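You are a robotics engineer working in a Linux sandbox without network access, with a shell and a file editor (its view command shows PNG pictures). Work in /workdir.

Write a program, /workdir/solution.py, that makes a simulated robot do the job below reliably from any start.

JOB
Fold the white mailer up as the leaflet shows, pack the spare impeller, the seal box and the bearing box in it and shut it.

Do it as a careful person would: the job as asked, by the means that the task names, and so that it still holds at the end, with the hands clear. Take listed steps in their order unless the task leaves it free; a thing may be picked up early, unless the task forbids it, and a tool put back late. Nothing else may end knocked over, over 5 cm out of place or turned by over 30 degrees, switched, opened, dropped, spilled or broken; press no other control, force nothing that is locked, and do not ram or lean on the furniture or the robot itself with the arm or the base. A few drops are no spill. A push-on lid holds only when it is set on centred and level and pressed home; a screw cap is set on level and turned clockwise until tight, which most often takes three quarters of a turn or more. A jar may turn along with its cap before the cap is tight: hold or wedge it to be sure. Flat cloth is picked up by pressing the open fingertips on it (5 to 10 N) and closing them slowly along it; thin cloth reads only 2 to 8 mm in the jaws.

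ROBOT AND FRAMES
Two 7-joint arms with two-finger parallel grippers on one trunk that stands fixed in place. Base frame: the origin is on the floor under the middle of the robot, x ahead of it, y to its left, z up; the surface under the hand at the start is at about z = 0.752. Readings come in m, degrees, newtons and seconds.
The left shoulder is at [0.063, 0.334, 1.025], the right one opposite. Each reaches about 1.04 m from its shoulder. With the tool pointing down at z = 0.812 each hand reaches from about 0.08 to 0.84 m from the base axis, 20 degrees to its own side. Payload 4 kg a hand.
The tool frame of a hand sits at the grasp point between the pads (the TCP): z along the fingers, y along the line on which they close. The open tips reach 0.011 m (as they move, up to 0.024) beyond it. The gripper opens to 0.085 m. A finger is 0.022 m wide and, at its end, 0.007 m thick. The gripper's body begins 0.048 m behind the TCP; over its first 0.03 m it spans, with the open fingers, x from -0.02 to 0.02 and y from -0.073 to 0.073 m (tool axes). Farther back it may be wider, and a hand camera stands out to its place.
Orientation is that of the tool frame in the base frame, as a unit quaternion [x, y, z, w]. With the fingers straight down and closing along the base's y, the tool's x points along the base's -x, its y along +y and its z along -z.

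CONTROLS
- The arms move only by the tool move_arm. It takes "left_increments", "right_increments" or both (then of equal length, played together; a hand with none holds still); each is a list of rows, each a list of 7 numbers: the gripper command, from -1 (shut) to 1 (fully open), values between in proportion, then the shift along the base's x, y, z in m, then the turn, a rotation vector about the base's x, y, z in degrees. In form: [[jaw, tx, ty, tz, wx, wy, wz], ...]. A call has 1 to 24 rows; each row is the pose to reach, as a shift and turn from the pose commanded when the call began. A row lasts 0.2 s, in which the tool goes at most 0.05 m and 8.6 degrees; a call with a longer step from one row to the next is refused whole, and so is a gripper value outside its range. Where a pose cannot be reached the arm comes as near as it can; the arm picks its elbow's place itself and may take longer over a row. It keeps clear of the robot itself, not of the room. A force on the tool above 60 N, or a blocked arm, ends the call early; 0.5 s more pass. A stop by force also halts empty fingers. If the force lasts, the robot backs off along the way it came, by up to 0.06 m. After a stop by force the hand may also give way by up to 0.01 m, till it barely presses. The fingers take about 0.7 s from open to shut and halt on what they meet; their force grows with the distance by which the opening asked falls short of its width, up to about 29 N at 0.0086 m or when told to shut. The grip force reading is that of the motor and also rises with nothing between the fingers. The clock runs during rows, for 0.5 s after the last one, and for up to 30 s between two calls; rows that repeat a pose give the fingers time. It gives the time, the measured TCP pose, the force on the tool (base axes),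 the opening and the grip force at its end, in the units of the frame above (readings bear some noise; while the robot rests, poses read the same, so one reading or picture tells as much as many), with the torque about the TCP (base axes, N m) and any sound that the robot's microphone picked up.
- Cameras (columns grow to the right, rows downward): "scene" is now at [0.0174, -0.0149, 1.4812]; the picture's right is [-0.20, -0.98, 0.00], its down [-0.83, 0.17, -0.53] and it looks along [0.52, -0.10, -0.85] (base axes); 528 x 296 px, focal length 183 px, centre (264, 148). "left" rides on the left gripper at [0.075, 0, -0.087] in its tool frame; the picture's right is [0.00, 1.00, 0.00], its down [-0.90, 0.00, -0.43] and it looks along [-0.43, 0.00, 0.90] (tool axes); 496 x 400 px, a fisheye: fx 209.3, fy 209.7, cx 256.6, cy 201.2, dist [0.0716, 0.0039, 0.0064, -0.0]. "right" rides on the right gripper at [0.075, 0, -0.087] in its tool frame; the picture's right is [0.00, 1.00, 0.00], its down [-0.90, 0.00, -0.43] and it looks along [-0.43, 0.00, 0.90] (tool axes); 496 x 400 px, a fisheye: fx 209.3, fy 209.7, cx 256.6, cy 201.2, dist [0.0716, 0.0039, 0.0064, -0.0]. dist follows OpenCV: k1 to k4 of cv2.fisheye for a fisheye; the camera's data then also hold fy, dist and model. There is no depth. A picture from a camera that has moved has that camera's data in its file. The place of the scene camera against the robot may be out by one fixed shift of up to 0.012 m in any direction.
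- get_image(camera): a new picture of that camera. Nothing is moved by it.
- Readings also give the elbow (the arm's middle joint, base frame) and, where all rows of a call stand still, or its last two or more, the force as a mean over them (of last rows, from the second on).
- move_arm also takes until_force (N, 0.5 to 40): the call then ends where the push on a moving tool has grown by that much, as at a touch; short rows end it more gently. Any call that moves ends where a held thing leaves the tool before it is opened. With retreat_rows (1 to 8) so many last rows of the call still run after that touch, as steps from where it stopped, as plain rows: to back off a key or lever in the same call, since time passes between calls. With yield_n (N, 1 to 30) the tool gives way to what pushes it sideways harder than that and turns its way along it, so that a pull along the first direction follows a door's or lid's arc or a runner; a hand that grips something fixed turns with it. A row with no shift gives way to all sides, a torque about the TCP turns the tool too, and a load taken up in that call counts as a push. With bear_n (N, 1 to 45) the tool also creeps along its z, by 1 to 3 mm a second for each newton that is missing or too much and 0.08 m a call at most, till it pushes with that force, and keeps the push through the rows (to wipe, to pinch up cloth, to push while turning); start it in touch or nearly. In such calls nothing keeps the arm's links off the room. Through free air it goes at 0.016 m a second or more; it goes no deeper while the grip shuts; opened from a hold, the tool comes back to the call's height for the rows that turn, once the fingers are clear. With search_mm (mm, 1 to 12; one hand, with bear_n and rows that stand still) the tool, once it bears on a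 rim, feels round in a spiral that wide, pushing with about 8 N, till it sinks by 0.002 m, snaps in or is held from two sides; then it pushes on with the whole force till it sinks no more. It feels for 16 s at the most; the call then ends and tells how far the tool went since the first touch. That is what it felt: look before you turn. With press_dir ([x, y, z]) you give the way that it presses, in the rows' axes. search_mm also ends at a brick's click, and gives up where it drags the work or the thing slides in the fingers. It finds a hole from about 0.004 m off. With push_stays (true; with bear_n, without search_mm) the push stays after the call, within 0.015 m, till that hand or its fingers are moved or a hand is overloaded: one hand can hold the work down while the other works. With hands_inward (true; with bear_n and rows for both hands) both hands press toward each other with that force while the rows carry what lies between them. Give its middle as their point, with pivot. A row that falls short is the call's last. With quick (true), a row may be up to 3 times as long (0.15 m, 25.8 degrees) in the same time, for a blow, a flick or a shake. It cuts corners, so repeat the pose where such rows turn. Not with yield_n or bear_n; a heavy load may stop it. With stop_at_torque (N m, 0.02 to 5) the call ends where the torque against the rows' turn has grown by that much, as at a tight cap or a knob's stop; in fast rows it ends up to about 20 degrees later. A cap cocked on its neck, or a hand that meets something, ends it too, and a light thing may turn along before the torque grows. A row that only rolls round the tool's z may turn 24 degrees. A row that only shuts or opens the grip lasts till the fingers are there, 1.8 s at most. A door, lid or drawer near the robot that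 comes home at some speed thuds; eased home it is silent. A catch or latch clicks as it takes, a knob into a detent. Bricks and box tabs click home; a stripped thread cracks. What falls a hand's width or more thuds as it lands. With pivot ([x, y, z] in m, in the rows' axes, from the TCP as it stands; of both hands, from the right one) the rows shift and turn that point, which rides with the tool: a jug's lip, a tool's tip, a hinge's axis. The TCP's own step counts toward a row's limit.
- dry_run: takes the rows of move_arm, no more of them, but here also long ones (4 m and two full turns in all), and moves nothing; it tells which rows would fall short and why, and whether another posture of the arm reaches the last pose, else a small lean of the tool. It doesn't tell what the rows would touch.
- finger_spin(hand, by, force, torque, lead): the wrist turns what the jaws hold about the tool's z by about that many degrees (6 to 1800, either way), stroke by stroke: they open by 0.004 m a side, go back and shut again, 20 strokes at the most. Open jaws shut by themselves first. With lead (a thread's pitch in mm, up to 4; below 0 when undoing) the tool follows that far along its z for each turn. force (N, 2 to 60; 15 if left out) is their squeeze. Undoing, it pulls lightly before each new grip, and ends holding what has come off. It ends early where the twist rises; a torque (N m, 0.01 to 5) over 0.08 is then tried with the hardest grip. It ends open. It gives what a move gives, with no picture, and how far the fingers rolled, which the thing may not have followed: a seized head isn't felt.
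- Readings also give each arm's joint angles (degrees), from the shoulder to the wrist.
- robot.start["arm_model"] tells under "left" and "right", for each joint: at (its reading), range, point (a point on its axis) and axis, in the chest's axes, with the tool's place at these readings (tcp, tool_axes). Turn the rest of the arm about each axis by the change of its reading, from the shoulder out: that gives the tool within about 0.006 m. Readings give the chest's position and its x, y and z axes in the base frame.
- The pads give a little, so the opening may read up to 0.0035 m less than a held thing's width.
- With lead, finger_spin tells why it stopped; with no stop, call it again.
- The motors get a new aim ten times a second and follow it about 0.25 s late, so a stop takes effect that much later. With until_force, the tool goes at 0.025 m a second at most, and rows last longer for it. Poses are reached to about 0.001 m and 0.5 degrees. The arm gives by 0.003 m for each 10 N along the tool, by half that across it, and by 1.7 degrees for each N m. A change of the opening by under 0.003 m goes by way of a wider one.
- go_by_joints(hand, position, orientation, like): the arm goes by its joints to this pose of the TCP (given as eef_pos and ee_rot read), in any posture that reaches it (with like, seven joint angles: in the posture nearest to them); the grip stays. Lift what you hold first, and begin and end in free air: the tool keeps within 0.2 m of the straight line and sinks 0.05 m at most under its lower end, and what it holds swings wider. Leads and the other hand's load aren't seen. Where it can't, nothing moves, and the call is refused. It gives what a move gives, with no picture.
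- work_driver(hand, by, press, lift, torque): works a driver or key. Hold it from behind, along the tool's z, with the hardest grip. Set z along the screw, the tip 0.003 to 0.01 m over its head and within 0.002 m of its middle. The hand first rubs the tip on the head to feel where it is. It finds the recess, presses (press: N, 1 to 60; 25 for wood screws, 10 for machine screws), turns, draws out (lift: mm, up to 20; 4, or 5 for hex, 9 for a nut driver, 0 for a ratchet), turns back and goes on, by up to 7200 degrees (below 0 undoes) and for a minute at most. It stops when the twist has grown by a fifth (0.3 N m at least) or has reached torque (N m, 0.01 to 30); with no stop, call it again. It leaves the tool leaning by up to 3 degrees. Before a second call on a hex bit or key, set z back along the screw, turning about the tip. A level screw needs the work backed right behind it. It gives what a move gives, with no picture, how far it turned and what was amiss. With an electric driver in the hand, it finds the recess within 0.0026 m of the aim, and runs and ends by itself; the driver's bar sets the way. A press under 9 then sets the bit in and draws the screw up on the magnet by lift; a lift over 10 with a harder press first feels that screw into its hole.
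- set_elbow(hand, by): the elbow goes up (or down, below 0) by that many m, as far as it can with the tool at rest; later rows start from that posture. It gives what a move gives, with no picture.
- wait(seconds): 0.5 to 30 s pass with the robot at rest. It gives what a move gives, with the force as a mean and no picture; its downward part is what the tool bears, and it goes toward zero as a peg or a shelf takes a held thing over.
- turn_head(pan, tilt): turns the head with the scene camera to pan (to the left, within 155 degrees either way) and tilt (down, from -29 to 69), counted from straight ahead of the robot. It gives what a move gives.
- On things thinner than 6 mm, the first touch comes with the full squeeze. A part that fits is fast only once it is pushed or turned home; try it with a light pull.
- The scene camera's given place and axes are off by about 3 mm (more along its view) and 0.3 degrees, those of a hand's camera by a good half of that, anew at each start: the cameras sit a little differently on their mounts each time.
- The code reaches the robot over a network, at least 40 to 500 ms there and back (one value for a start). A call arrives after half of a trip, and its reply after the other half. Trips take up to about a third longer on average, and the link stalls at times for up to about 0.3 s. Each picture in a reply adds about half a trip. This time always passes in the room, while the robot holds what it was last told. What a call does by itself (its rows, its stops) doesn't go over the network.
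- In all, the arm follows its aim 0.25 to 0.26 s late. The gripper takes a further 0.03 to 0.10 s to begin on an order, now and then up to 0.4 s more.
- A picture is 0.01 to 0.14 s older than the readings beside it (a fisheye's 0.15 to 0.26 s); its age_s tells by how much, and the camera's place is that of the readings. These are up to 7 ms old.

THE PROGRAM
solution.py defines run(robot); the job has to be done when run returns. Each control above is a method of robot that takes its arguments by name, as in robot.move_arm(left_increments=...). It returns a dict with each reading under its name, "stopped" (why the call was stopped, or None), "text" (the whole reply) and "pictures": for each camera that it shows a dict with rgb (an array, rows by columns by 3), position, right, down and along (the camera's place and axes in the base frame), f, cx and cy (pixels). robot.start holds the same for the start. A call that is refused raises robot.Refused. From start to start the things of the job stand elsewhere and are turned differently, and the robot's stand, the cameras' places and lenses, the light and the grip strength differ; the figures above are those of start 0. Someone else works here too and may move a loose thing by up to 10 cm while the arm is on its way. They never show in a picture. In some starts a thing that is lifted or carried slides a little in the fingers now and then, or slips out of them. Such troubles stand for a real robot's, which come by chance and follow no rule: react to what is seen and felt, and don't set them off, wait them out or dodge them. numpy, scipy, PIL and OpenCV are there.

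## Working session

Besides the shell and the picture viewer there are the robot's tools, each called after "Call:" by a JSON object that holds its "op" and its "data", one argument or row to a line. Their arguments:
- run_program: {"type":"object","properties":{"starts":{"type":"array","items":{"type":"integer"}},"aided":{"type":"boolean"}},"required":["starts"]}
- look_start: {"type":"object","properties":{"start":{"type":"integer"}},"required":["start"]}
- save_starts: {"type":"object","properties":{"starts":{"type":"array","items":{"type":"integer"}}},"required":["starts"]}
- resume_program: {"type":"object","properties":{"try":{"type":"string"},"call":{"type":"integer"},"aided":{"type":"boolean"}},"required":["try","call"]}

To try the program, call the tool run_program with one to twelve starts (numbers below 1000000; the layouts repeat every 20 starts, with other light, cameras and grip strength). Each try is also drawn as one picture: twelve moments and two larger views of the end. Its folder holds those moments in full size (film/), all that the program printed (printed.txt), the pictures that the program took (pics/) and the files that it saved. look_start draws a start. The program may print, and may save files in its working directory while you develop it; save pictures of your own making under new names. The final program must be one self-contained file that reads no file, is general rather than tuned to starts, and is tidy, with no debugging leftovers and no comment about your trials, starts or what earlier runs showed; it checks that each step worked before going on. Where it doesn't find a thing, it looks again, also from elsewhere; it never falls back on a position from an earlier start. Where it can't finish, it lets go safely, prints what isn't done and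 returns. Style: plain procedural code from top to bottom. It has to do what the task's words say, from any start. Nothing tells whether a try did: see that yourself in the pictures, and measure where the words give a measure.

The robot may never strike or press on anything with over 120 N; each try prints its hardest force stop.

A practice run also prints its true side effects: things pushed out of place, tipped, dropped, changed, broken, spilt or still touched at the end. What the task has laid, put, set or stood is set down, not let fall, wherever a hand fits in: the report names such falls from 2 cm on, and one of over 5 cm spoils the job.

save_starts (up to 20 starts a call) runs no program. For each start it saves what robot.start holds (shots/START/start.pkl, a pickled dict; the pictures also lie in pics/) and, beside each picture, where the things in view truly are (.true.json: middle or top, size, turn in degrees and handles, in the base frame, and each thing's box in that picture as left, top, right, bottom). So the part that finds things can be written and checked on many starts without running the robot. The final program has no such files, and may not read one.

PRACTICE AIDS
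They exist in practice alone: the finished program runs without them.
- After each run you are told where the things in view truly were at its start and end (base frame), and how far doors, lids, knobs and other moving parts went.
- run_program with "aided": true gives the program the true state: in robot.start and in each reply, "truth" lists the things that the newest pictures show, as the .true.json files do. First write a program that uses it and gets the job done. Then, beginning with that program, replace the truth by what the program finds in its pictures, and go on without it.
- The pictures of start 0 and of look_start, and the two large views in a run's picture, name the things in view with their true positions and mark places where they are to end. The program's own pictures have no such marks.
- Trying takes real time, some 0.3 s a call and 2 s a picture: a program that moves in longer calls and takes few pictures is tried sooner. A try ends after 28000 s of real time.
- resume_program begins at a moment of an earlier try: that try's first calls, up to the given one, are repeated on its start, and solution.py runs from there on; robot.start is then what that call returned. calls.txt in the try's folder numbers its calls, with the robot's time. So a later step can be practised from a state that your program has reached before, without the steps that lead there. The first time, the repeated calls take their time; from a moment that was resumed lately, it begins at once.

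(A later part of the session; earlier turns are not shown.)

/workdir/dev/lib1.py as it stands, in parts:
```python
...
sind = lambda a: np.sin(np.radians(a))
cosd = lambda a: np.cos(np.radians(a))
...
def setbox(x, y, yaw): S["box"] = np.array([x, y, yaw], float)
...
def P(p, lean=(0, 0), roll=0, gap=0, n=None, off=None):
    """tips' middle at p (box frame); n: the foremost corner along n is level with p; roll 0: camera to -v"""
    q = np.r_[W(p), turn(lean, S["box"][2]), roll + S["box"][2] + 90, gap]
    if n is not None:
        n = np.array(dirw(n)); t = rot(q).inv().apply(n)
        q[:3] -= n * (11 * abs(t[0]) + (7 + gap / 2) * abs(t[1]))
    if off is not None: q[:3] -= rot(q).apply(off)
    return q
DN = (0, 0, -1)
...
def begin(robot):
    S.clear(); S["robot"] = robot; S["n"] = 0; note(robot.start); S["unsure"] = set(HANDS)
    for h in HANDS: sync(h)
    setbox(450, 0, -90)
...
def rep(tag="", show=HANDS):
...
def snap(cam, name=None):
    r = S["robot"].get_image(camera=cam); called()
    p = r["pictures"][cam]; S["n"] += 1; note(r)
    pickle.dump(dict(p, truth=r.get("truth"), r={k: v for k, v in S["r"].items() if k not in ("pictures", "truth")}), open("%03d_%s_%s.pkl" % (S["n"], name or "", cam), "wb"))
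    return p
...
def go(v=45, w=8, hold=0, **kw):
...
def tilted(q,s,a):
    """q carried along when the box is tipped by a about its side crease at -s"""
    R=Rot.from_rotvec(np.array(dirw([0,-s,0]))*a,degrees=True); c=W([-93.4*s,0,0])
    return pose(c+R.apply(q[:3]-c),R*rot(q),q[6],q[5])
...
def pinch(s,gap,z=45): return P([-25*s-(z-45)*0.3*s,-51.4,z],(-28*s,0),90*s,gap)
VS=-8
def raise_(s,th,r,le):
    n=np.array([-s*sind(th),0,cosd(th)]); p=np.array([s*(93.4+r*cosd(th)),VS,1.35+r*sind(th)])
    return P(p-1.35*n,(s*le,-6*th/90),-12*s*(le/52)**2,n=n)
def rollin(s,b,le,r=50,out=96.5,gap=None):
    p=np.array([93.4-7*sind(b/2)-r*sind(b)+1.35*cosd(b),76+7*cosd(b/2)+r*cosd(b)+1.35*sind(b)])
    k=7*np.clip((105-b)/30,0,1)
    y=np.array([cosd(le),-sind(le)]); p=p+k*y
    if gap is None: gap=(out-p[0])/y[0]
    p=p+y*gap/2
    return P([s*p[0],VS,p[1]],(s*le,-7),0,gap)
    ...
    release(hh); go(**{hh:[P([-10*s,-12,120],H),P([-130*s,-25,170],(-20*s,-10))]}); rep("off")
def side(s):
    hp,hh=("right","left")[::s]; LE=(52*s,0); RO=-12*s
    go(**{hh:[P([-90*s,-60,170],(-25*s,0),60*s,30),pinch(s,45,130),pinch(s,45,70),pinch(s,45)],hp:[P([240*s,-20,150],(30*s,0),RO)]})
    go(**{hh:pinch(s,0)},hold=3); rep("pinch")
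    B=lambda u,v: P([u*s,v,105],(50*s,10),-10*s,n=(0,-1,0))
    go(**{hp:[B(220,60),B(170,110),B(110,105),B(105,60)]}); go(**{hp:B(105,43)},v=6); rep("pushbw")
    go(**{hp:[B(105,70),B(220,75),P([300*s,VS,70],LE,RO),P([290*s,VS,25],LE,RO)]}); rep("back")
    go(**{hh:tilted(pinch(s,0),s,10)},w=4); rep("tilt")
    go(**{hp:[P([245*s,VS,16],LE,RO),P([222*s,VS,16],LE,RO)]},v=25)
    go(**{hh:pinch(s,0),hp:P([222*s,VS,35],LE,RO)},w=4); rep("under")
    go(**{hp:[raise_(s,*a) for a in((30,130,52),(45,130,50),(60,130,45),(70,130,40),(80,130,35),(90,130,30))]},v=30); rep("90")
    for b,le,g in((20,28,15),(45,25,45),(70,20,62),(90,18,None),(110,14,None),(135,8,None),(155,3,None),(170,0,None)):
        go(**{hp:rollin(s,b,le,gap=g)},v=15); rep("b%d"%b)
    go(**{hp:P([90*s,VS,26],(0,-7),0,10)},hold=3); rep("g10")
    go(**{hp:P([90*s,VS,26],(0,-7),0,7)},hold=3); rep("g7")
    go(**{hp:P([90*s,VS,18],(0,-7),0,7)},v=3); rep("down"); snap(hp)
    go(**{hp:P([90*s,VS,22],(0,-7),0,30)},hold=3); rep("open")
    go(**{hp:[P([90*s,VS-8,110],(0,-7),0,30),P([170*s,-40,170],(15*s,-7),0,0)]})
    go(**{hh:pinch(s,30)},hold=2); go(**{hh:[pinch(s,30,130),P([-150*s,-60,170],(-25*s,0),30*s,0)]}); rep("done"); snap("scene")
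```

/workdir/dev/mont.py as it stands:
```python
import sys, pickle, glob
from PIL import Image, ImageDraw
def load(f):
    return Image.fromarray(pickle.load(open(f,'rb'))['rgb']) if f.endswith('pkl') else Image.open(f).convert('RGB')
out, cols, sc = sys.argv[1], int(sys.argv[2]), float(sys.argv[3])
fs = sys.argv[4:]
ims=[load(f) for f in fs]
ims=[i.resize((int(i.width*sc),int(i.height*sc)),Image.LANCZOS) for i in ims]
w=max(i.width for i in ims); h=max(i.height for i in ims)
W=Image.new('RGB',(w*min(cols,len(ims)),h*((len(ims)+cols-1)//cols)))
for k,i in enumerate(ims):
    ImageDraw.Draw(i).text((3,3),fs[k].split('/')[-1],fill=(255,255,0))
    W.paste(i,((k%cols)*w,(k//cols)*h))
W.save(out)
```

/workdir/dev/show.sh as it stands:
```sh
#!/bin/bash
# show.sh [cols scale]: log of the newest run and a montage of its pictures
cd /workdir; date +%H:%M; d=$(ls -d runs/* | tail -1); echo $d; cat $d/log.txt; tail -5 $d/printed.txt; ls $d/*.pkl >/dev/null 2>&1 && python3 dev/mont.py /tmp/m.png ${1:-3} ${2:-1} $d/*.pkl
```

```bash
cd /workdir; bash dev/show.sh
```

```text
17:57
runs/029_start14
pinch   L(-241,-20,151)F(-0,0,-0) R(25,-50,44)F(-0,0,0)g2.9 | (1,1,2) y-91 t0 bw=78 fw=90 lbe=86 lfe=89 rbe=88 rfe=88 #2
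pushbw  L(-106,55,106)F(-1,2,1) R(25,-51,44)F(1,-1,-0)g3.1 | (1,0,2) y-91 t0 bw=93 fw=91 lbe=86 lfe=89 llw=5 lid=1 rbe=88 rfe=88 #4
back    L(-290,-8,26)F(1,1,0) R(25,-51,44)F(0,1,-0)g2.8 | (1,1,2) y-91 t0 bw=86 fw=90 lbe=86 lfe=89 lwt=1 lid=1 rbe=88 rfe=88 #5
tilt    L(-290,-8,26)F(-0,0,0) R(35,-50,55)F(-0,1,0)g2.8 | (4,1,18) y-91 t10 bw=85 fw=90 lfe=89 lwt=1 lid=1 rbe=88 rfe=87 row=10 rwt=1 #6
under   L(-223,-8,35)F(-1,0,-1) R(26,-50,44)F(0,0,-1)g2.8 | (2,1,2) y-91 t0 bw=84 fw=90 lfe=89 liw=8 low=16 lwt=8 lid=1 rbe=88 rfe=87 #8
90      L(-102,-9,132)F(-0,0,-0) R(26,-51,44)F(1,-0,1)g2.8 | (2,1,2) y-91 t0 bw=84 fw=90 lbe=88 lfe=89 liw=5 llw=1 low=84 lwt=6 rbe=88 rfe=87 #9
b20     L(-89,-9,125)F(-1,-0,0)g15.0 R(26,-51,44)F(1,0,0)g2.8 | (2,1,2) y-91 t0 bw=84 fw=90 lbe=90 lfe=90 liw=8 llw=1 low=90 lwt=9 rbe=88 rfe=87 #10
b45     L(-83,-9,108)F(-1,-1,1)g45.6 R(26,-51,44)F(2,-0,-0)g2.8 | (2,1,2) y-91 t0 bw=84 fw=90 lbe=90 lfe=90 liw=14 llw=1 low=90 lwt=28 lid=1 rbe=88 rfe=87 #11
b70     L(-79,-9,88)F(-0,-0,2)g62.8 R(25,-51,44)F(1,0,0)g2.8 | (2,1,2) y-91 t0 bw=84 fw=90 lbe=90 lfe=90 liw=12 llw=1 low=90 lwt=56 lid=1 rbe=88 rfe=87 #12
b90     L(-70,-9,74)F(-1,-1,1)g58.6 R(25,-51,44)F(1,-0,-1)g2.8 | (2,1,2) y-91 t0 bw=84 fw=90 lbe=90 lfe=90 liw=11 llw=1 low=90 lwt=76 lid=1 rbe=88 rfe=87 #13
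b110    L(-69,-8,59)F(1,0,2)g58.7 R(25,-51,44)F(0,-0,0)g2.8 | (2,1,2) y-91 t0 bw=84 fw=90 lbe=90 lfe=90 liw=13 llw=1 low=90 lwt=92 lid=1 rbe=88 rfe=87 #14
b135    L(-74,-8,42)F(0,-1,2)g45.7 R(25,-51,44)F(-1,-1,-1)g2.8 | (1,1,2) y-91 t0 bw=84 fw=90 lbe=90 lfe=90 liw=41 llw=1 low=90 lwt=93 rbe=88 rfe=87 #15
b155    L(-80,-9,34)F(1,-0,2)g30.7 R(25,-51,44)F(-1,1,-1)g2.8 | (1,1,2) y-91 t0 bw=84 fw=90 lbe=90 lfe=90 liw=62 llw=1 low=90 lwt=93 rbe=88 rfe=87 #16
b170    L(-83,-9,32)F(4,-2,6)g22.1 R(25,-51,44)F(-2,-0,-0)g2.8 | (1,1,2) y-91 t0 bw=84 fw=90 lbe=89 lfe=89 liw=71 llw=1 low=89 lwt=93 rbe=88 rfe=87 #17
g10     L(-84,-9,32)F(6,-0,8)g20.5 R(25,-51,44)F(-3,-0,-2)g2.8 | (1,0,2) y-91 t0 bw=84 fw=90 lbe=89 lfe=89 liw=80 llw=1 low=89 lwt=86 rbe=88 rfe=87 #18
g7      L(-85,-9,32)F(6,-2,10)g20.1 R(25,-51,44)F(-2,-0,-2)g2.8 | (1,0,2) y-91 t0 bw=84 fw=90 lbe=89 lfe=89 liw=81 llw=1 low=89 lwt=86 rbe=88 rfe=87 #19
down    L(-85,-9,32)F(3,-4,26)g19.6 R(25,-51,44)F(-3,-0,-2)g2.8 | (1,1,2) y-91 t0 bw=84 fw=90 lbe=89 lfe=89 liw=82 llw=1 low=89 lwt=85 rbe=88 rfe=87 #20
open    L(-88,-9,23)F(3,-0,-0)g30.5 R(24,-51,44)F(-3,1,-1)g3.1 | (-0,1,2) y-91 t0 bw=84 fw=90 lbe=89 lfe=89 liw=83 llw=1 low=89 lwt=84 rbe=88 rfe=87 #22
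done    L(-170,-40,172)F(0,-0,-0) R(151,-59,170)F(-0,0,0) | (-0,1,1) y-91 t0 lbe=86 lfe=89 liw=47 llw=1 low=50 lwt=52 rbe=88 rfe=87 #25
```

```bash
cd /workdir; cat > dev/e12.py <<'EOF'
def jaw(s,ui,zi,le,out=95.5):
    y=np.array([cosd(le),-sind(le)]); g=(out-ui-min(0,40*sind(le)))/y[0]; p=np.array([ui,zi])+y*g/2
    return P([s*p[0],VS,p[1]],(s*le,-7),0,g)
def main(robot):
    begin(robot); setbox(453,-1,-91); s=-1; hp="left"
    for ui,zi,le in((66,28,0),(70,26,-6),(73,27,-10),(76,29,-10),(79,31,-10),(82,33,-10),(85,34,-10),(87,34,-6),(88,32,0)):
        go(**{hp:jaw(s,ui,zi,le)},v=10,hold=1); rep("u%d"%ui)
    go(**{hp:P([90*s,VS,26],(0,-7),0,7)},hold=2,v=3); rep("down")
    snap("left"); snap("right")
    go(**{hp:P([90*s,VS,26],(0,-7),0,30)},hold=3); rep("open"); snap(hp)
EOF
cat dev/lib1.py dev/e12.py > solution.py
```

```text
(no output)
```

Call:
{"op": "resume_program", "data": {
  "try": "029_start14",
  "call": 99,
  "aided": true
}}

```text
start 14: the program ran to its end; ended at 232 s after 14 calls; force stops 0; side effects: kit mailer front is still touched; picture: runs/030_start14/film.png
truly, at the start (base frame, m): white mailer middle [0.436, -0.028, 0.753], turned -81.0 degrees; spare impeller middle [0.352, 0.368, 0.76], turned 37.0 degrees; white mailer inside top [0.44, -0.027, 0.755], turned -81.0 degrees; seal box middle [0.596, -0.29, 0.76], turned -121.0 degrees; bearing box middle [0.35, -0.283, 0.76], turned 121.0 degrees; white mailer right inner wall middle [0.469, -0.237, 0.753], turned to 0.0 degrees (shut 90.0, open 0.0); white mailer right wall top middle [0.463, -0.197, 0.753], turned to 0.0 degrees (shut 90.0, open 0.0); white mailer right outer wall middle [0.457, -0.157, 0.753], turned to -0.0 degrees (shut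 90.0, open 0.0); white mailer right back ear middle [0.54, -0.125, 0.753], turned to 0.0 degrees (shut 90.0, open 0.0); white mailer left wall top middle [0.409, 0.142, 0.753], turned to 0.0 degrees (shut 90.0, open 0.0); white mailer left inner wall middle [0.403, 0.181, 0.753], turned to 0.0 degrees (shut 90.0, open 0.0); white mailer left outer wall middle [0.416, 0.102, 0.753], turned to -0.0 degrees (shut 90.0, open 0.0); white mailer right front ear middle [0.367, -0.153, 0.753], turned to -0.0 degrees (shut 90.0, open 0.0); white mailer left back ear middle [0.505, 0.097, 0.753], turned to 0.0 degrees (shut 90.0, open 0.0); white mailer right lid wing middle [0.626, -0.109, 0.753], turned to 0.0 degrees (shut 90.0, open 0.0); white mailer left front ear middle [0.332, 0.07, 0.753], turned to -0.0 degrees (shut 90.0, open 0.0)
truly, at the end (base frame, m): white mailer middle [0.453, -0.002, 0.754], turned -91.0 degrees; spare impeller middle [0.352, 0.368, 0.76], turned 37.0 degrees; white mailer inside top [0.457, -0.003, 0.755], turned -91.0 degrees; seal box middle [0.596, -0.29, 0.76], turned -121.0 degrees; bearing box middle [0.35, -0.283, 0.76], turned 121.0 degrees; white mailer left outer wall middle [0.456, 0.091, 0.792], turned to 89.7 degrees (shut 90.0, open 0.0); white mailer left inner wall middle [0.455, 0.084, 0.793], turned to 99.1 degrees (shut 90.0, open 0.0); white mailer left front ear middle [0.427, 0.088, 0.79], turned to 89.5 degrees (shut 90.0, open 0.0); white mailer left wall top middle [0.456, 0.088, 0.829], turned to 80.3 degrees (shut 90.0, open 0.0); white mailer front wall middle [0.402, -0.001, 0.791], turned to 90.0 degrees (shut 90.0, open 0.0); white mailer left back ear middle [0.488, 0.087, 0.792], turned to 89.4 degrees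 (shut 90.0, open 0.0); white mailer right front ear middle [0.423, -0.093, 0.79], turned to 87.4 degrees (shut 90.0, open 0.0); white mailer right back ear middle [0.484, -0.094, 0.792], turned to 87.9 degrees (shut 90.0, open 0.0); white mailer left lid wing middle [0.52, 0.106, 0.877], turned to 1.1 degrees (shut 90.0, open 0.0); white mailer back wall middle [0.509, -0.004, 0.791], turned to 83.8 degrees (shut 90.0, open 0.0); white mailer right outer wall middle [0.451, -0.133, 0.754], turned to 0.5 degrees (shut 90.0, open 0.0)
truly, parts that move: white mailer right inner wall turns from 90 (shut) to 0 (open) degrees: 0 at the start, 0 to 0 on the way, 0 at the end; white mailer right wall top turns from 90 (shut) to 0 (open) degrees: 0 at the start, 0 to 0.3 on the way, 0.3 at the end; white mailer right outer wall turns from 90 (shut) to 0 (open) degrees: -0 at the start, -0 to 9.7 on the way, 0.5 at the end; white mailer right back ear turns from 90 (shut) to 0 (open) degrees: 0 at the start, 0 to 88.1 on the way, 87.9 at the end; white mailer left wall top turns from 90 (shut) to 0 (open) degrees: 0 at the start, 0 to 92.8 on the way, 80.3 at the end; white mailer left inner wall turns from 90 (shut) to 0 (open) degrees: 0 at the start, 0 to 103.4 on the way, 99.1 at the end; white mailer left outer wall turns from 90 (shut) to 0 (open) degrees: -0 at the start, -0 to 90.3 on the way, 89.7 at the end; white mailer right front ear turns from 90 (shut) to 0 (open) degrees: -0 at the start, -0 to 87.5 on the way, 87.4 at the end
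```

```bash
cd /workdir; bash dev/show.sh
```

```text
18:00
runs/030_start14
u66     L(-81,-8,28)F(2,-0,-1)g30.0 R(25,-51,44)F(-2,-0,-0)g3.2 | (1,0,2) y-91 t0 bw=84 fw=90 lbe=89 lfe=89 liw=66 llw=1 low=89 lwt=92 rbe=88 rfe=87 #1
u70     L(-85,-8,28)F(1,-2,1)g30.0 R(25,-51,44)F(-1,-0,-0)g3.2 | (1,0,2) y-91 t0 bw=84 fw=90 lbe=90 lfe=89 liw=71 llw=1 low=89 lwt=93 rbe=88 rfe=87 #2
u73     L(-87,-8,29)F(3,0,0)g31.2 R(24,-51,44)F(-3,-1,-0)g3.2 | (-0,0,2) y-91 t0 bw=84 fw=90 lbe=90 lfe=89 liw=72 llw=1 low=89 lwt=92 rbe=88 rfe=87 #3
   STOP stopped in row 2 (left hand): the held thing left the tool; the commanded pose is now the measured one
   resync left 1 (16,45,-38,102,50,54,100)
u76     L(-90,-8,31)F(0,-0,0)g31.0 R(26,-51,44)F(0,-0,-0)g3.0 | (1,0,2) y-91 t0 bw=84 fw=90 lbe=89 lfe=89 liw=100 llw=1 low=90 lwt=73 rbe=88 rfe=87 #4
u79     L(-90,-8,33)F(1,1,0)g23.6 R(26,-51,44)F(0,0,-1)g3.0 | (1,0,2) y-91 t0 bw=84 fw=90 lbe=89 lfe=89 liw=100 llw=1 low=90 lwt=73 rbe=88 rfe=87 #5
u82     L(-91,-8,35)F(3,-0,-1)g21.7 R(25,-51,44)F(-3,1,0)g3.0 | (-0,1,2) y-91 t0 bw=84 fw=90 lbe=89 lfe=89 liw=100 llw=1 low=90 lwt=73 rbe=88 rfe=87 #6
   STOP stopped in row 2 (left hand): the held thing left the tool; the commanded pose is now the measured one
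   resync left 0 (15,45,-39,102,49,54,101)
u85     L(-94,-8,35)F(0,-1,1)g21.7 R(26,-51,44)F(-1,-0,-1)g3.1 | (1,0,2) y-91 t0 bw=84 fw=90 lbe=90 lfe=90 liw=103 llw=1 low=90 lwt=76 rbe=88 rfe=87 #7
u87     L(-92,-8,35)F(2,1,-0)g12.5 R(25,-51,45)F(-2,0,1)g2.7 | (-0,1,2) y-91 t1 bw=84 fw=90 lbe=90 lfe=90 liw=103 llw=1 low=90 lwt=77 rbe=88 rfe=87 #8
u88     L(-91,-8,33)F(4,-1,0)g9.5 R(24,-51,44)F(-4,1,-1)g3.4 | (-1,1,2) y-91 t0 bw=84 fw=90 lbe=90 lfe=90 liw=103 llw=1 low=90 lwt=78 rbe=88 rfe=87 #9
   TEXT ['heard: click']
down    L(-90,-8,31)F(0,-1,10)g9.5 R(24,-51,44)F(-5,1,-2)g3.4 | (-0,1,1) y-91 t0 bw=84 fw=90 lbe=89 lfe=90 liw=100 llw=1 low=90 lwt=80 rbe=88 rfe=87 #10
open    L(-92,-8,26)F(0,-0,-0)g29.7 R(26,-51,44)F(-1,-0,-0)g3.0 | (1,0,2) y-91 t0 bw=84 fw=90 lbe=89 lfe=90 liw=99 llw=1 low=90 lwt=80 rbe=88 rfe=87 #13
```

```bash
cd /workdir; python3 - <<'EOF'
s=open('dev/lib1.py').read()
i=s.index("def side(s):")
s=s[:i]+'''def jaw(s,ui,zi,le,out=95.5):
    y=np.array([cosd(le),-sind(le)]); g=(out-ui-min(0,40*sind(le)))/y[0]; p=np.array([ui,zi])+y*g/2
    return P([s*p[0],VS,p[1]],(s*le,-7),0,g)
def side(s,back=True):
    hp,hh=("right","left")[::s]; LE=(52*s,0); RO=-12*s
    go(**{hh:[P([-90*s,-60,170],(-25*s,0),60*s,30),pinch(s,45,130),pinch(s,45,70),pinch(s,45)],hp:[P([240*s,-20,150],(30*s,0),RO)]})
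    go(**{hh:pinch(s,0)},hold=3); rep("pinch")
    B=lambda u,v: P([u*s,v,105],(50*s,10),-10*s,n=(0,-1,0))
    if back:
        go(**{hp:[B(220,60),B(170,110),B(110,105),B(105,60)]}); go(**{hp:B(105,40)},v=6,hold=5); rep("pushbw")
        go(**{hp:[B(105,70),B(220,75)]})
    go(**{hp:[P([300*s,VS,70],LE,RO),P([290*s,VS,25],LE,RO)]}); rep("back")
    go(**{hh:tilted(pinch(s,0),s,10)},w=4); rep("tilt")
    go(**{hp:[P([245*s,VS,16],LE,RO),P([222*s,VS,16],LE,RO)]},v=25)
    go(**{hh:pinch(s,0),hp:P([222*s,VS,35],LE,RO)},w=4); rep("under")
    go(**{hp:[raise_(s,*a) for a in((30,130,52),(45,130,50),(60,130,45),(70,130,40),(80,130,35),(90,130,30))]},v=30); rep("90")
    go(**{hp:[rollin(s,b,le,gap=g) for b,le,g in((20,28,15),(45,25,45),(70,20,62),(90,18,None),(110,14,None),(135,8,None),(150,2,None))]},v=15); rep("b150")
    for ui,zi,le in((66,27,-3),(70,26,-8),(73,27,-10),(76,29,-10),(80,31,-10),(84,33,-8),(87,33,0)):
        go(**{hp:jaw(s,ui,zi,le)},v=10); rep("u%d"%ui)
    go(**{hp:P([90*s,VS,32],(0,-7),0,7)},hold=2); rep("sq")
    for z in (26,20,14): go(**{hp:P([90*s,VS,z],(0,-7),0,7)},v=3); rep("down")
    go(**{hp:P([90*s,VS,20],(0,-7),0,30)},hold=3); rep("open")
    go(**{hp:[P([90*s,VS-8,110],(0,-7),0,30),P([90*s,VS-8,110],(0,-7),0,0),P([90*s,-5,90],(0,-7),0,0)]},hold=2)
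    for z in (80,76,73): go(**{hp:P([88*s,-5,z],(0,-7),0,0,n=DN)},v=3); rep("top")
    go(**{hp:[P([90*s,VS-8,110],(0,-7),0,0),P([170*s,-40,170],(15*s,-7),0,0)]})
    go(**{hh:pinch(s,30)},hold=2); go(**{hh:[pinch(s,30,130),P([-150*s,-60,170],(-25*s,0),30*s,0)]}); rep("done"); snap("scene"); snap(hh)
'''
open('dev/lib1.py','w').write(s)
EOF
cat > dev/e11.py <<'EOF'
def main(robot):
    begin(robot); setbox(453,-1,-91)
    side(-1); side(1,False)
EOF
cat dev/lib1.py dev/e11.py > solution.py
```

```text
(no output)
```

Call:
{"op": "resume_program", "data": {
  "try": "028_start14",
  "call": 83,
  "aided": true
}}

```text
start 14: the program ran to its end; ended at 282 s after 61 calls; force stops 0; side effects: none; picture: runs/031_start14/film.png
truly, at the start (base frame, m): white mailer middle [0.436, -0.028, 0.753], turned -81.0 degrees; spare impeller middle [0.352, 0.368, 0.76], turned 37.0 degrees; white mailer inside top [0.44, -0.027, 0.755], turned -81.0 degrees; seal box middle [0.596, -0.29, 0.76], turned -121.0 degrees; bearing box middle [0.35, -0.283, 0.76], turned 121.0 degrees; white mailer right inner wall middle [0.469, -0.237, 0.753], turned to 0.0 degrees (shut 90.0, open 0.0); white mailer right wall top middle [0.463, -0.197, 0.753], turned to 0.0 degrees (shut 90.0, open 0.0); white mailer right outer wall middle [0.457, -0.157, 0.753], turned to -0.0 degrees (shut 90.0, open 0.0); white mailer right back ear middle [0.54, -0.125, 0.753], turned to 0.0 degrees (shut 90.0, open 0.0); white mailer left wall top middle [0.409, 0.142, 0.753], turned to 0.0 degrees (shut 90.0, open 0.0); white mailer left inner wall middle [0.403, 0.181, 0.753], turned to 0.0 degrees (shut 90.0, open 0.0); white mailer left outer wall middle [0.416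, 0.102, 0.753], turned to -0.0 degrees (shut 90.0, open 0.0); white mailer right front ear middle [0.367, -0.153, 0.753], turned to -0.0 degrees (shut 90.0, open 0.0); white mailer left back ear middle [0.505, 0.097, 0.753], turned to 0.0 degrees (shut 90.0, open 0.0); white mailer right lid wing middle [0.626, -0.109, 0.753], turned to 0.0 degrees (shut 90.0, open 0.0); white mailer left front ear middle [0.332, 0.07, 0.753], turned to -0.0 degrees (shut 90.0, open 0.0)
truly, at the end (base frame, m): white mailer middle [0.453, 0.002, 0.753], turned -91.0 degrees; spare impeller middle [0.352, 0.368, 0.76], turned 37.0 degrees; white mailer inside top [0.457, 0.002, 0.755], turned -91.0 degrees; seal box middle [0.596, -0.29, 0.76], turned -121.0 degrees; bearing box middle [0.35, -0.283, 0.76], turned 121.0 degrees; white mailer right lid wing middle [0.519, -0.109, 0.876], turned to 0.0 degrees (shut 90.0, open 0.0); white mailer right wall top middle [0.451, -0.088, 0.829], turned to 79.9 degrees (shut 90.0, open 0.0); white mailer left lid wing middle [0.523, 0.11, 0.876], turned to 1.1 degrees (shut 90.0, open 0.0); white mailer left front ear middle [0.426, 0.093, 0.789], turned to 88.6 degrees (shut 90.0, open 0.0); white mailer right outer wall middle [0.451, -0.092, 0.791], turned to 89.7 degrees (shut 90.0, open 0.0); white mailer right inner wall middle [0.451, -0.085, 0.793], turned to 99.5 degrees (shut 90.0, open 0.0); white mailer right back ear middle [0.485, -0.089, 0.792], turned to 89.4 degrees (shut 90.0, open 0.0); white mailer left back ear middle [0.488, 0.093, 0.792], turned to 85.9 degrees (shut 90.0, open 0.0); white mailer left wall top middle [0.456, 0.174, 0.754], turned to 0.1 degrees (shut 90.0, open 0.0); white mailer left outer wall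 middle [0.455, 0.133, 0.754], turned to 0.4 degrees (shut 90.0, open 0.0); white mailer left inner wall middle [0.457, 0.213, 0.754], turned to -0.0 degrees (shut 90.0, open 0.0)
truly, parts that move: white mailer right inner wall turns from 90 (shut) to 0 (open) degrees: 0 at the start, 0 to 112.1 on the way, 99.5 at the end; white mailer right wall top turns from 90 (shut) to 0 (open) degrees: 0 at the start, 0 to 82.6 on the way, 79.9 at the end; white mailer right outer wall turns from 90 (shut) to 0 (open) degrees: -0 at the start, -0 to 90.2 on the way, 89.7 at the end; white mailer right back ear turns from 90 (shut) to 0 (open) degrees: 0 at the start, 0 to 90.8 on the way, 89.4 at the end; white mailer left wall top turns from 90 (shut) to 0 (open) degrees: 0 at the start, 0 to 1.1 on the way, 0.1 at the end; white mailer left inner wall turns from 90 (shut) to 0 (open) degrees: 0 at the start, -0.3 to 0 on the way, -0 at the end; white mailer left outer wall turns from 90 (shut) to 0 (open) degrees: -0 at the start, -1.7 to 9.7 on the way, 0.4 at the end; white mailer right front ear turns from 90 (shut) to 0 (open) degrees: -0 at the start, -0 to 89.7 on the way, 89.5 at the end
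```

```bash
cd /workdir; bash dev/show.sh 2 1
```

```text
18:03
runs/031_start14
pinch   L(-241,-20,151)F(-0,0,-0) R(25,-50,44)F(-0,0,0)g2.9 | (1,1,2) y-91 t0 bw=78 fw=90 lbe=86 lfe=89 rbe=88 rfe=88 #2
pushbw  L(-106,52,106)F(-1,2,1) R(25,-51,43)F(-0,-1,-0)g3.3 | (1,0,2) y-91 t1 bw=93 fw=91 lbe=86 lfe=89 llw=8 lid=3 rbe=88 rfe=88 #4
back    L(-290,-7,25)F(-0,-1,0) R(25,-51,44)F(-0,-0,-1)g2.6 | (1,1,2) y-91 t0 bw=86 fw=90 lbe=86 lfe=89 lwt=1 lid=1 rbe=88 rfe=88 #6
tilt    L(-290,-7,25)F(1,-1,1) R(34,-50,55)F(-1,0,-1)g2.6 | (3,1,5) y-91 t2 bw=84 fw=90 lfe=89 lwt=1 lid=1 rbe=88 rfe=88 row=2 #7
under   L(-222,-9,37)F(-0,-1,-0) R(27,-50,51)F(6,-1,16)g2.6 | (-1,2,2) y-91 t0 bw=83 fw=90 lfe=89 lid=1 rbe=88 rfe=87 #9
90      L(-103,-9,132)F(1,-0,1) R(27,-50,51)F(5,-1,15)g2.6 | (-2,2,2) y-91 t0 bw=83 fw=90 lbe=86 lfe=89 llw=1 lid=1 rbe=88 rfe=87 #10
b150    L(-79,-9,36)F(0,-1,-1)g36.4 R(27,-50,51)F(6,-0,16)g2.6 | (-2,2,2) y-91 t0 bw=83 fw=90 lbe=86 lfe=89 llw=1 lid=1 rbe=88 rfe=87 #11
u66     L(-82,-9,30)F(0,0,-1)g31.8 R(27,-50,51)F(5,-2,15)g2.6 | (-2,2,2) y-91 t0 bw=83 fw=90 lbe=86 lfe=89 llw=1 lid=1 rbe=88 rfe=87 #12
u70     L(-85,-9,30)F(-0,-0,-0)g31.8 R(27,-50,51)F(6,-2,17)g2.6 | (-2,2,1) y-91 t0 bw=83 fw=90 lbe=86 lfe=89 llw=1 lid=1 rbe=88 rfe=87 #13
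u73     L(-88,-9,31)F(1,0,-0)g30.4 R(27,-50,51)F(6,-1,15)g2.6 | (-2,2,1) y-91 t0 bw=83 fw=90 lbe=86 lfe=89 llw=1 lid=1 rbe=88 rfe=87 #14
u76     L(-89,-9,32)F(0,0,0)g26.3 R(27,-50,51)F(5,-2,15)g2.6 | (-2,2,2) y-91 t0 bw=83 fw=90 lbe=86 lfe=89 llw=1 lid=1 rbe=88 rfe=87 #15
u80     L(-91,-9,34)F(1,-0,-0)g22.2 R(27,-50,51)F(4,-1,16)g2.6 | (-2,2,2) y-91 t0 bw=83 fw=90 lbe=86 lfe=89 llw=1 lid=1 rbe=88 rfe=87 #16
u84     L(-93,-9,36)F(1,-0,0)g17.7 R(27,-50,51)F(4,-1,15)g2.6 | (-2,2,2) y-91 t0 bw=83 fw=90 lbe=86 lfe=89 llw=1 lid=1 rbe=88 rfe=87 #17
u87     L(-91,-9,34)F(-0,-0,0)g9.0 R(27,-50,51)F(4,-1,14)g2.6 | (-2,2,1) y-91 t0 bw=83 fw=90 lbe=86 lfe=89 llw=1 lid=1 rbe=88 rfe=87 #18
sq      L(-90,-9,33)F(-0,0,0)g9.0 R(27,-50,51)F(5,-1,16)g2.6 | (-2,2,1) y-91 t0 bw=83 fw=90 lbe=86 lfe=89 llw=1 lid=1 rbe=88 rfe=87 #19
down    L(-90,-9,27)F(0,-0,-1)g9.0 R(27,-50,51)F(5,-0,16)g2.6 | (-2,2,1) y-91 t0 bw=83 fw=90 lbe=86 lfe=89 llw=1 rbe=88 rfe=87 #20
down    L(-90,-9,21)F(1,-0,-0)g9.0 R(27,-50,51)F(5,-0,15)g2.6 | (-2,2,2) y-91 t0 bw=83 fw=90 lbe=86 lfe=89 llw=1 rbe=88 rfe=87 #21
down    L(-90,-9,15)F(0,0,0)g9.0 R(27,-50,51)F(4,-1,15)g2.6 | (-2,2,2) y-91 t0 bw=83 fw=90 lbe=86 lfe=89 llw=1 rbe=88 rfe=87 #22
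open    L(-91,-8,21)F(-0,0,-0)g29.2 R(26,-50,51)F(4,-1,15)g2.6 | (-2,2,2) y-91 t0 bw=83 fw=90 lbe=86 lfe=89 llw=1 rbe=88 rfe=87 #23
top     L(-88,-6,83)F(-0,0,-0) R(26,-49,50)F(4,-0,13)g2.6 | (-2,2,2) y-91 t0 bw=83 fw=90 lbe=86 lfe=89 llw=1 lid=1 rbe=88 rfe=87 #25
top     L(-88,-6,79)F(-0,-0,0) R(26,-49,50)F(3,-1,14)g2.6 | (-2,2,1) y-91 t0 bw=83 fw=90 lbe=86 lfe=89 llw=1 lid=1 rbe=88 rfe=87 #26
top     L(-88,-6,75)F(1,-0,0) R(26,-49,50)F(4,-1,14)g2.6 | (-2,2,2) y-91 t0 bw=83 fw=90 lbe=86 lfe=89 llw=1 lid=1 rbe=88 rfe=87 #27
done    L(-170,-41,171)F(-0,0,0) R(151,-59,169)F(0,-0,0) | (-3,2,1) y-91 t0 lbe=86 lfe=89 llw=1 rbe=88 rfe=87 #30
pinch   L(-26,-52,46)F(-0,-0,-0)g3.0 R(241,-19,150)F(-1,0,0) | (-3,-1,2) y-91 t0 bw=82 fw=90 lbe=86 lfe=89 llw=1 lid=1 rbe=88 rfe=87 #34
back    L(-26,-52,46)F(0,0,-0)g3.0 R(290,-8,24)F(-0,0,-0) | (-3,-1,2) y-91 t0 bw=82 fw=90 lbe=86 lfe=89 llw=1 lid=1 rbe=88 rfe=87 #35
tilt    L(-34,-52,58)F(3,-0,2)g3.0 R(290,-8,24)F(0,0,0) | (-4,-1,17) y-91 t10 bw=82 fw=90 lbe=86 lfe=89 llw=1 low=10 lid=1 rbe=88 rfe=87 #36
under   L(-26,-52,46)F(-1,-1,3)g2.9 R(222,-8,34)F(-0,0,-0) | (-4,-1,2) y-91 t0 bw=81 fw=90 lbe=86 lfe=89 llw=1 lid=1 rfe=87 riw=8 row=15 rwt=8 #38
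90      L(-26,-52,46)F(-1,-0,2)g2.9 R(103,-7,131)F(0,-0,0) | (-4,-0,2) y-91 t0 bw=81 fw=90 lbe=86 lfe=89 rbe=88 rfe=89 riw=5 row=83 rwt=6 #39
b150    L(-26,-52,46)F(-1,0,4)g2.9 R(79,-8,34)F(-1,1,2)g36.9 | (-4,-0,1) y-91 t0 bw=82 fw=90 lbe=86 lfe=89 rbe=90 rfe=90 riw=72 row=90 rwt=81 #40
u66     L(-26,-52,46)F(-0,1,3)g2.9 R(82,-7,28)F(-1,-0,0)g32.0 | (-3,-0,1) y-91 t0 bw=82 fw=90 lbe=86 lfe=89 rbe=89 rfe=90 riw=81 row=90 rwt=82 #41
u70     L(-26,-52,46)F(1,-0,2)g2.9 R(86,-8,28)F(-1,0,0)g32.0 | (-3,-0,2) y-91 t0 bw=82 fw=90 lbe=86 lfe=89 rbe=89 rfe=89 riw=84 row=89 rwt=83 #42
u73     L(-25,-52,46)F(1,0,1)g2.9 R(88,-7,30)F(-2,-1,-0)g30.9 | (-3,-0,1) y-91 t0 bw=82 fw=90 lbe=86 lfe=89 rbe=89 rfe=89 riw=86 row=89 rwt=82 #43
u76     L(-25,-52,46)F(2,1,4)g3.1 R(88,-8,30)F(-4,-1,-2)g27.4 | (-2,-1,2) y-91 t0 bw=82 fw=90 lbe=86 lfe=89 rbe=89 rfe=89 riw=89 row=89 rwt=80 #44
u80     L(-24,-52,47)F(4,0,3)g3.1 R(90,-8,32)F(-5,-0,-2)g23.4 | (0,-1,2) y-92 t0 bw=82 fw=90 lbe=86 lfe=89 rbe=89 rfe=89 riw=97 row=89 rwt=75 #45
u84     L(-23,-52,47)F(4,1,4)g3.1 R(91,-8,33)F(-4,0,-3)g17.3 | (0,-1,3) y-92 t1 bw=82 fw=90 lbe=86 lfe=89 low=1 rbe=89 rfe=90 riw=106 row=90 rwt=70 #46
u87     L(-23,-52,47)F(6,-0,1)g3.1 R(90,-8,32)F(-4,-0,-0)g9.2 | (0,-1,2) y-92 t0 bw=82 fw=90 lbe=86 lfe=89 rbe=90 rfe=90 riw=112 row=90 rwt=68 #47
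sq      L(-23,-52,47)F(4,-0,2)g3.1 R(90,-8,32)F(-3,-0,1)g9.2 | (0,-1,2) y-92 t0 bw=82 fw=90 lbe=86 lfe=89 rbe=90 rfe=90 riw=112 row=90 rwt=68 #48
down    L(-23,-52,46)F(5,0,1)g3.1 R(90,-8,30)F(-0,-3,11)g9.2 | (0,-1,1) y-91 t0 bw=82 fw=90 lbe=86 lfe=89 rbe=90 rfe=90 riw=110 row=90 rwt=70 #49
down    L(-23,-52,46)F(6,0,0)g3.1 R(90,-7,26)F(-1,-3,14)g9.8 | (-1,-1,1) y-91 t0 bw=82 fw=90 lbe=86 lfe=89 rbe=90 rfe=90 riw=103 row=90 rwt=77 #50
down    L(-24,-52,47)F(4,1,2)g3.1 R(90,-6,21)F(1,-2,13)g9.8 | (-1,-1,1) y-91 t0 bw=82 fw=90 lbe=86 lfe=89 rbe=89 rfe=90 riw=101 row=90 rwt=79 #51
open    L(-25,-52,46)F(-0,-1,3)g3.0 R(90,-7,20)F(-0,0,-0)g29.8 | (-3,-0,1) y-91 t0 bw=82 fw=90 lbe=86 lfe=89 rbe=89 rfe=90 riw=101 row=90 rwt=78 #52
top     L(-25,-52,46)F(0,1,1)g3.0 R(89,-5,81)F(1,-1,0) | (-3,-0,2) y-91 t0 bw=82 fw=90 lbe=86 lfe=89 lid=1 rbe=89 rfe=90 riw=101 row=90 rwt=78 #54
top     L(-25,-52,46)F(1,-1,2)g3.0 R(89,-4,79)F(1,-1,6) | (-3,-0,1) y-91 t0 bw=82 fw=90 lbe=86 lfe=89 lid=1 rbe=89 rfe=90 riw=100 row=90 rwt=79 #55
   TEXT ['heard: click']
top     L(-25,-52,46)F(2,1,-0)g3.0 R(89,-4,79)F(1,-2,11) | (-3,-0,1) y-91 t0 bw=82 fw=90 lbe=86 lfe=89 lid=1 rbe=91 rfe=90 riw=99 row=90 rwt=80 #56
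done    L(-151,-61,171)F(1,0,-1) R(170,-39,169)F(-1,1,0) | (-3,-0,1) y-91 t0 lbe=86 lfe=89 llw=1 rbe=89 rfe=90 riw=100 row=90 rwt=80 #59
```

View /tmp/m.png

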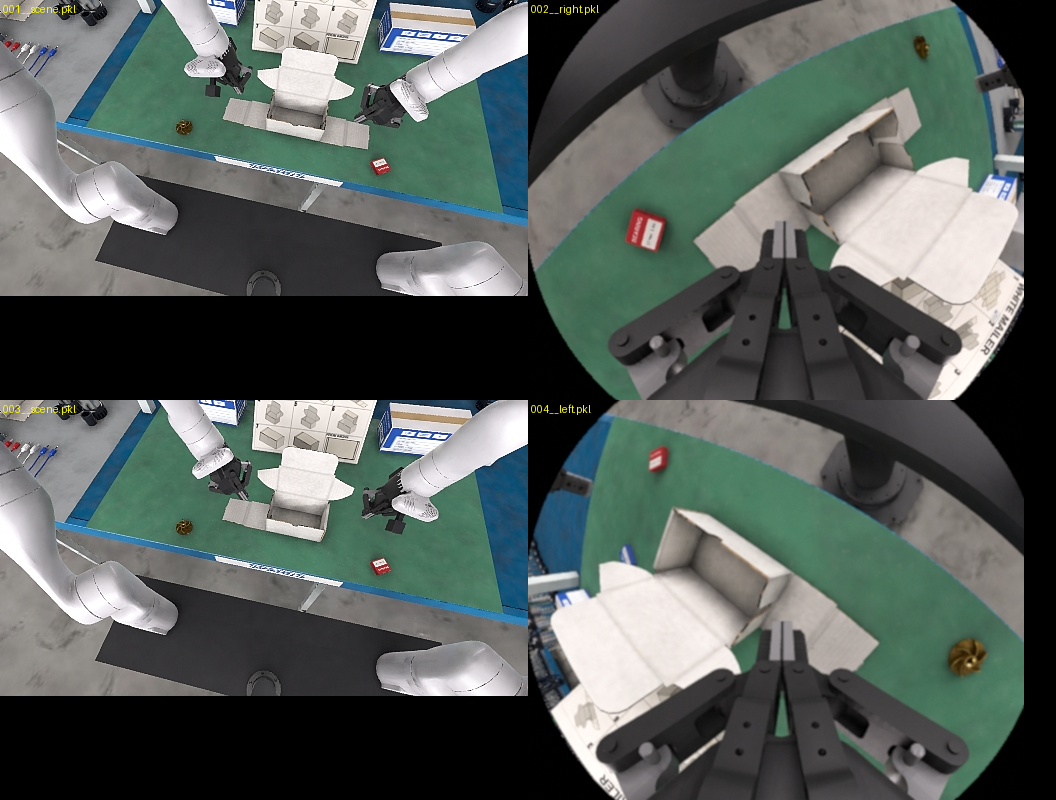

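```bash
cd /workdir; cat > dev/e11.py <<'EOF'
def main(robot):
    begin(robot); setbox(453,2,-91)
    side(-1)
EOF
cat dev/lib1.py dev/e11.py > solution.py
```

```text
(no output)
```

Call:
{"op": "resume_program", "data": {
  "try": "031_start14",
  "call": 144,
  "aided": true
}}

```text
start 14: the program ran to its end; ended at 331 s after 32 calls; force stops 0; side effects: none; picture: runs/032_start14/film.png
truly, at the start (base frame, m): white mailer middle [0.436, -0.028, 0.753], turned -81.0 degrees; spare impeller middle [0.352, 0.368, 0.76], turned 37.0 degrees; white mailer inside top [0.44, -0.027, 0.755], turned -81.0 degrees; seal box middle [0.596, -0.29, 0.76], turned -121.0 degrees; bearing box middle [0.35, -0.283, 0.76], turned 121.0 degrees; white mailer right inner wall middle [0.469, -0.237, 0.753], turned to 0.0 degrees (shut 90.0, open 0.0); white mailer right wall top middle [0.463, -0.197, 0.753], turned to 0.0 degrees (shut 90.0, open 0.0); white mailer right outer wall middle [0.457, -0.157, 0.753], turned to -0.0 degrees (shut 90.0, open 0.0); white mailer right back ear middle [0.54, -0.125, 0.753], turned to 0.0 degrees (shut 90.0, open 0.0); white mailer left wall top middle [0.409, 0.142, 0.753], turned to 0.0 degrees (shut 90.0, open 0.0); white mailer left inner wall middle [0.403, 0.181, 0.753], turned to 0.0 degrees (shut 90.0, open 0.0); white mailer left outer wall middle [0.416, 0.102, 0.753], turned to -0.0 degrees (shut 90.0, open 0.0); white mailer right front ear middle [0.367, -0.153, 0.753], turned to -0.0 degrees (shut 90.0, open 0.0); white mailer left back ear middle [0.505, 0.097, 0.753], turned to 0.0 degrees (shut 90.0, open 0.0); white mailer right lid wing middle [0.626, -0.109, 0.753], turned to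 0.0 degrees (shut 90.0, open 0.0); white mailer left front ear middle [0.332, 0.07, 0.753], turned to -0.0 degrees (shut 90.0, open 0.0)
truly, at the end (base frame, m): white mailer middle [0.453, -0.001, 0.753], turned -91.0 degrees; spare impeller middle [0.352, 0.368, 0.76], turned 37.0 degrees; white mailer inside top [0.457, -0.001, 0.755], turned -91.0 degrees; seal box middle [0.596, -0.29, 0.76], turned -121.0 degrees; bearing box middle [0.35, -0.283, 0.76], turned 121.0 degrees; white mailer left lid wing middle [0.502, 0.108, 0.877], turned to 0.9 degrees (shut 90.0, open 0.0); white mailer right lid wing middle [0.5, -0.111, 0.877], turned to 0.0 degrees (shut 90.0, open 0.0); white mailer right wall top middle [0.452, -0.091, 0.829], turned to 83.8 degrees (shut 90.0, open 0.0); white mailer left wall top middle [0.454, 0.089, 0.829], turned to 82.3 degrees (shut 90.0, open 0.0); white mailer right outer wall middle [0.452, -0.095, 0.791], turned to 89.7 degrees (shut 90.0, open 0.0); white mailer right inner wall middle [0.452, -0.087, 0.793], turned to 95.6 degrees (shut 90.0, open 0.0); white mailer left outer wall middle [0.454, 0.093, 0.791], turned to 89.7 degrees (shut 90.0, open 0.0); white mailer left inner wall middle [0.454, 0.085, 0.793], turned to 97.1 degrees (shut 90.0, open 0.0); white mailer tuck flap middle [0.497, -0.002, 0.962], turned to 1.0 degrees (shut 90.0, open 0.0); white mailer right back ear middle [0.48, -0.091, 0.789], turned to 89.5 degrees (shut 90.0, open 0.0); white mailer lid middle [0.501, -0.002, 0.878], turned to 1.2 degrees (shut 90.0, open 0.0)
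truly, parts that move: white mailer right inner wall turns from 90 (shut) to 0 (open) degrees: 0 at the start, 0 to 110 on the way, 95.6 at the end; white mailer right wall top turns from 90 (shut) to 0 (open) degrees: 0 at the start, 0 to 91.7 on the way, 83.8 at the end; white mailer right outer wall turns from 90 (shut) to 0 (open) degrees: -0 at the start, -0 to 90.3 on the way, 89.7 at the end; white mailer right back ear turns from 90 (shut) to 0 (open) degrees: 0 at the start, 0 to 90 on the way, 89.5 at the end; white mailer left wall top turns from 90 (shut) to 0 (open) degrees: 0 at the start, 0 to 91.6 on the way, 82.3 at the end; white mailer left inner wall turns from 90 (shut) to 0 (open) degrees: 0 at the start, 0 to 113.1 on the way, 97.1 at the end; white mailer left outer wall turns from 90 (shut) to 0 (open) degrees: -0 at the start, -0 to 90.3 on the way, 89.7 at the end; white mailer right front ear turns from 90 (shut) to 0 (open) degrees: -0 at the start, -0 to 90 on the way, 89.5 at the end
```

```bash
cd /workdir; bash dev/show.sh 2 1 | cut -c1-200; python3 -c "
from PIL import Image
import pickle,glob
im=Image.fromarray(pickle.load(open(sorted(glob.glob('runs/032*/*scene.pkl'))[-1],'rb'))['rgb']).crop((220,0,400,150)).resize((900,750),Image.LANCZOS); im.save('/tmp/m.png')"
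```

```text
18:06
runs/032_start14
pinch   L(-240,-20,150)F(1,0,0) R(27,-52,46)F(0,1,1)g2.9 | (4,0,2) y-91 t0 bw=84 fw=90 lfe=90 liw=97 lwt=82 rbe=89 rfe=90 riw=95 row=90 rwt=84 #2
pushbw  L(-106,53,105)F(-1,2,0) R(27,-52,46)F(0,-2,1)g3.2 | (3,-1,2) y-90 t1 fw=91 lbe=90 liw=97 llw=10 low=90 lwt=82 rbe=90 rfe=90 riw=96 row=90 rwt=84 #4
back    L(-290,-8,26)F(-0,-0,0) R(27,-52,46)F(-1,0,0)g2.8 | (4,0,2) y-91 t0 bw=91 fw=91 lfe=90 liw=97 lwt=82 lid=1 rbe=90 rfe=90 riw=96 row=90 rwt=84 #6
tilt    L(-290,-8,26)F(-0,-0,-1) R(35,-52,57)F(1,-0,-0)g2.8 | (5,-1,18) y-91 t10 bw=91 fw=91 lfe=90 liw=97 lwt=82 lid=1 rbe=90 rfe=90 riw=96 row=90 rwt=84 #7
under   L(-222,-8,35)F(-0,0,-0) R(26,-51,46)F(-1,-0,0)g2.8 | (4,0,2) y-91 t0 bw=91 fw=91 lfe=90 liw=97 lwt=82 lid=1 rbe=90 rfe=90 riw=96 row=90 rwt=84 #9
90      L(-102,-7,131)F(0,1,-1) R(26,-51,46)F(-1,0,0)g2.8 | (3,0,2) y-91 t0 bw=91 fw=91 liw=97 llw=1 low=90 lwt=82 rbe=90 rfe=90 riw=96 row=90 rwt=84 #10
b150    L(-79,-8,34)F(-0,-1,-0)g36.5 R(26,-52,46)F(-0,1,-0)g2.8 | (3,0,2) y-91 t0 fw=90 lbe=90 lfe=90 liw=97 llw=1 low=90 lwt=82 rfe=90 riw=96 row=90 rwt=84 #11
u66     L(-82,-8,28)F(0,0,-1)g31.8 R(26,-51,46)F(0,1,-1)g2.8 | (4,0,2) y-91 t0 fw=90 lbe=90 lfe=90 liw=97 llw=1 low=90 lwt=82 rfe=90 riw=96 row=90 rwt=84 #12
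u70     L(-86,-8,29)F(-0,-0,-0)g31.8 R(26,-52,46)F(0,0,-1)g2.8 | (3,0,2) y-91 t0 fw=90 lbe=90 lfe=90 liw=97 llw=1 low=90 lwt=82 rfe=90 riw=96 row=90 rwt=84 #13
u73     L(-88,-8,30)F(0,0,-0)g29.6 R(26,-52,46)F(0,0,-1)g2.8 | (3,0,2) y-91 t0 fw=90 lbe=90 lfe=90 liw=97 llw=1 low=90 lwt=82 rfe=90 riw=96 row=90 rwt=84 #14
u76     L(-89,-8,31)F(0,0,0)g26.3 R(26,-52,46)F(-0,-1,1)g2.8 | (4,0,2) y-91 t0 fw=90 lbe=90 lfe=90 liw=97 llw=1 low=90 lwt=82 rfe=90 riw=96 row=90 rwt=84 #15
u80     L(-92,-8,33)F(1,-0,-0)g22.2 R(26,-51,46)F(-1,0,2)g2.8 | (4,0,2) y-91 t0 fw=90 lbe=90 lfe=90 liw=97 llw=1 low=90 lwt=82 rfe=90 riw=96 row=90 rwt=84 #16
u84     L(-92,-9,34)F(3,-0,-1)g18.1 R(26,-51,46)F(-2,-0,1)g2.9 | (2,0,2) y-90 t0 fw=90 lbe=90 lfe=90 liw=98 llw=1 low=90 lwt=82 rfe=90 riw=96 row=90 rwt=84 #17
u87     L(-89,-8,33)F(5,-2,-1)g9.5 R(24,-51,47)F(-5,1,0)g2.9 | (1,0,2) y-90 t0 fw=90 lbe=90 lfe=90 liw=98 llw=1 low=90 lwt=82 rfe=90 riw=96 row=90 rwt=84 #18
sq      L(-88,-8,32)F(4,-1,0)g9.5 R(25,-51,46)F(-3,0,-0)g2.9 | (2,0,2) y-91 t0 fw=90 lbe=90 lfe=90 liw=98 llw=1 low=90 lwt=82 rfe=90 riw=96 row=90 rwt=84 #19
down    L(-88,-8,32)F(4,-3,11)g9.5 R(25,-51,46)F(-4,1,-0)g2.8 | (2,0,2) y-91 t0 fw=90 lbe=90 lfe=90 liw=98 llw=1 low=90 lwt=82 rfe=90 riw=96 row=90 rwt=84 #20
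down    L(-88,-7,26)F(3,-1,11)g9.5 R(25,-51,46)F(-4,0,-0)g2.8 | (2,0,2) y-91 t0 fw=90 lbe=90 lfe=90 liw=98 llw=1 low=90 lwt=82 rfe=90 riw=96 row=90 rwt=84 #21
down    L(-88,-7,21)F(2,-1,12)g9.5 R(25,-51,46)F(-3,-0,-1)g2.8 | (2,0,2) y-91 t0 fw=90 lbe=90 lfe=90 liw=97 llw=1 low=90 lwt=83 rfe=90 riw=96 row=90 rwt=84 #22
open    L(-91,-8,20)F(1,-0,0)g29.6 R(26,-51,46)F(0,-0,0)g2.8 | (3,0,2) y-91 t0 fw=90 lbe=90 lfe=90 liw=97 low=90 lwt=82 rbe=90 rfe=90 riw=96 row=90 rwt=84 #23
top     L(-89,-5,80)F(0,-0,0) R(26,-51,46)F(0,-1,0)g2.8 | (3,0,2) y-91 t0 fw=90 lbe=90 lfe=90 liw=97 llw=1 low=90 lwt=82 rfe=90 riw=96 row=90 rwt=84 #25
top     L(-88,-4,79)F(-1,-1,4) R(26,-51,46)F(0,1,-1)g2.8 | (3,0,1) y-91 t0 fw=90 lbe=90 lfe=90 liw=97 llw=1 low=90 lwt=82 rfe=90 riw=96 row=90 rwt=84 #26
top     L(-88,-4,79)F(-2,1,10) R(26,-51,46)F(1,1,0)g2.8 | (3,0,1) y-91 t0 fw=90 lbe=90 lfe=90 liw=97 llw=1 low=90 lwt=82 rfe=90 riw=96 row=90 rwt=84 #27
done    L(-170,-40,171)F(-0,1,0) R(151,-60,172)F(1,-1,1) | (3,0,1) y-91 t0 lfe=90 liw=97 llw=1 low=90 lwt=82 rfe=90 riw=96 row=90 rwt=84 tf=1 #30
```

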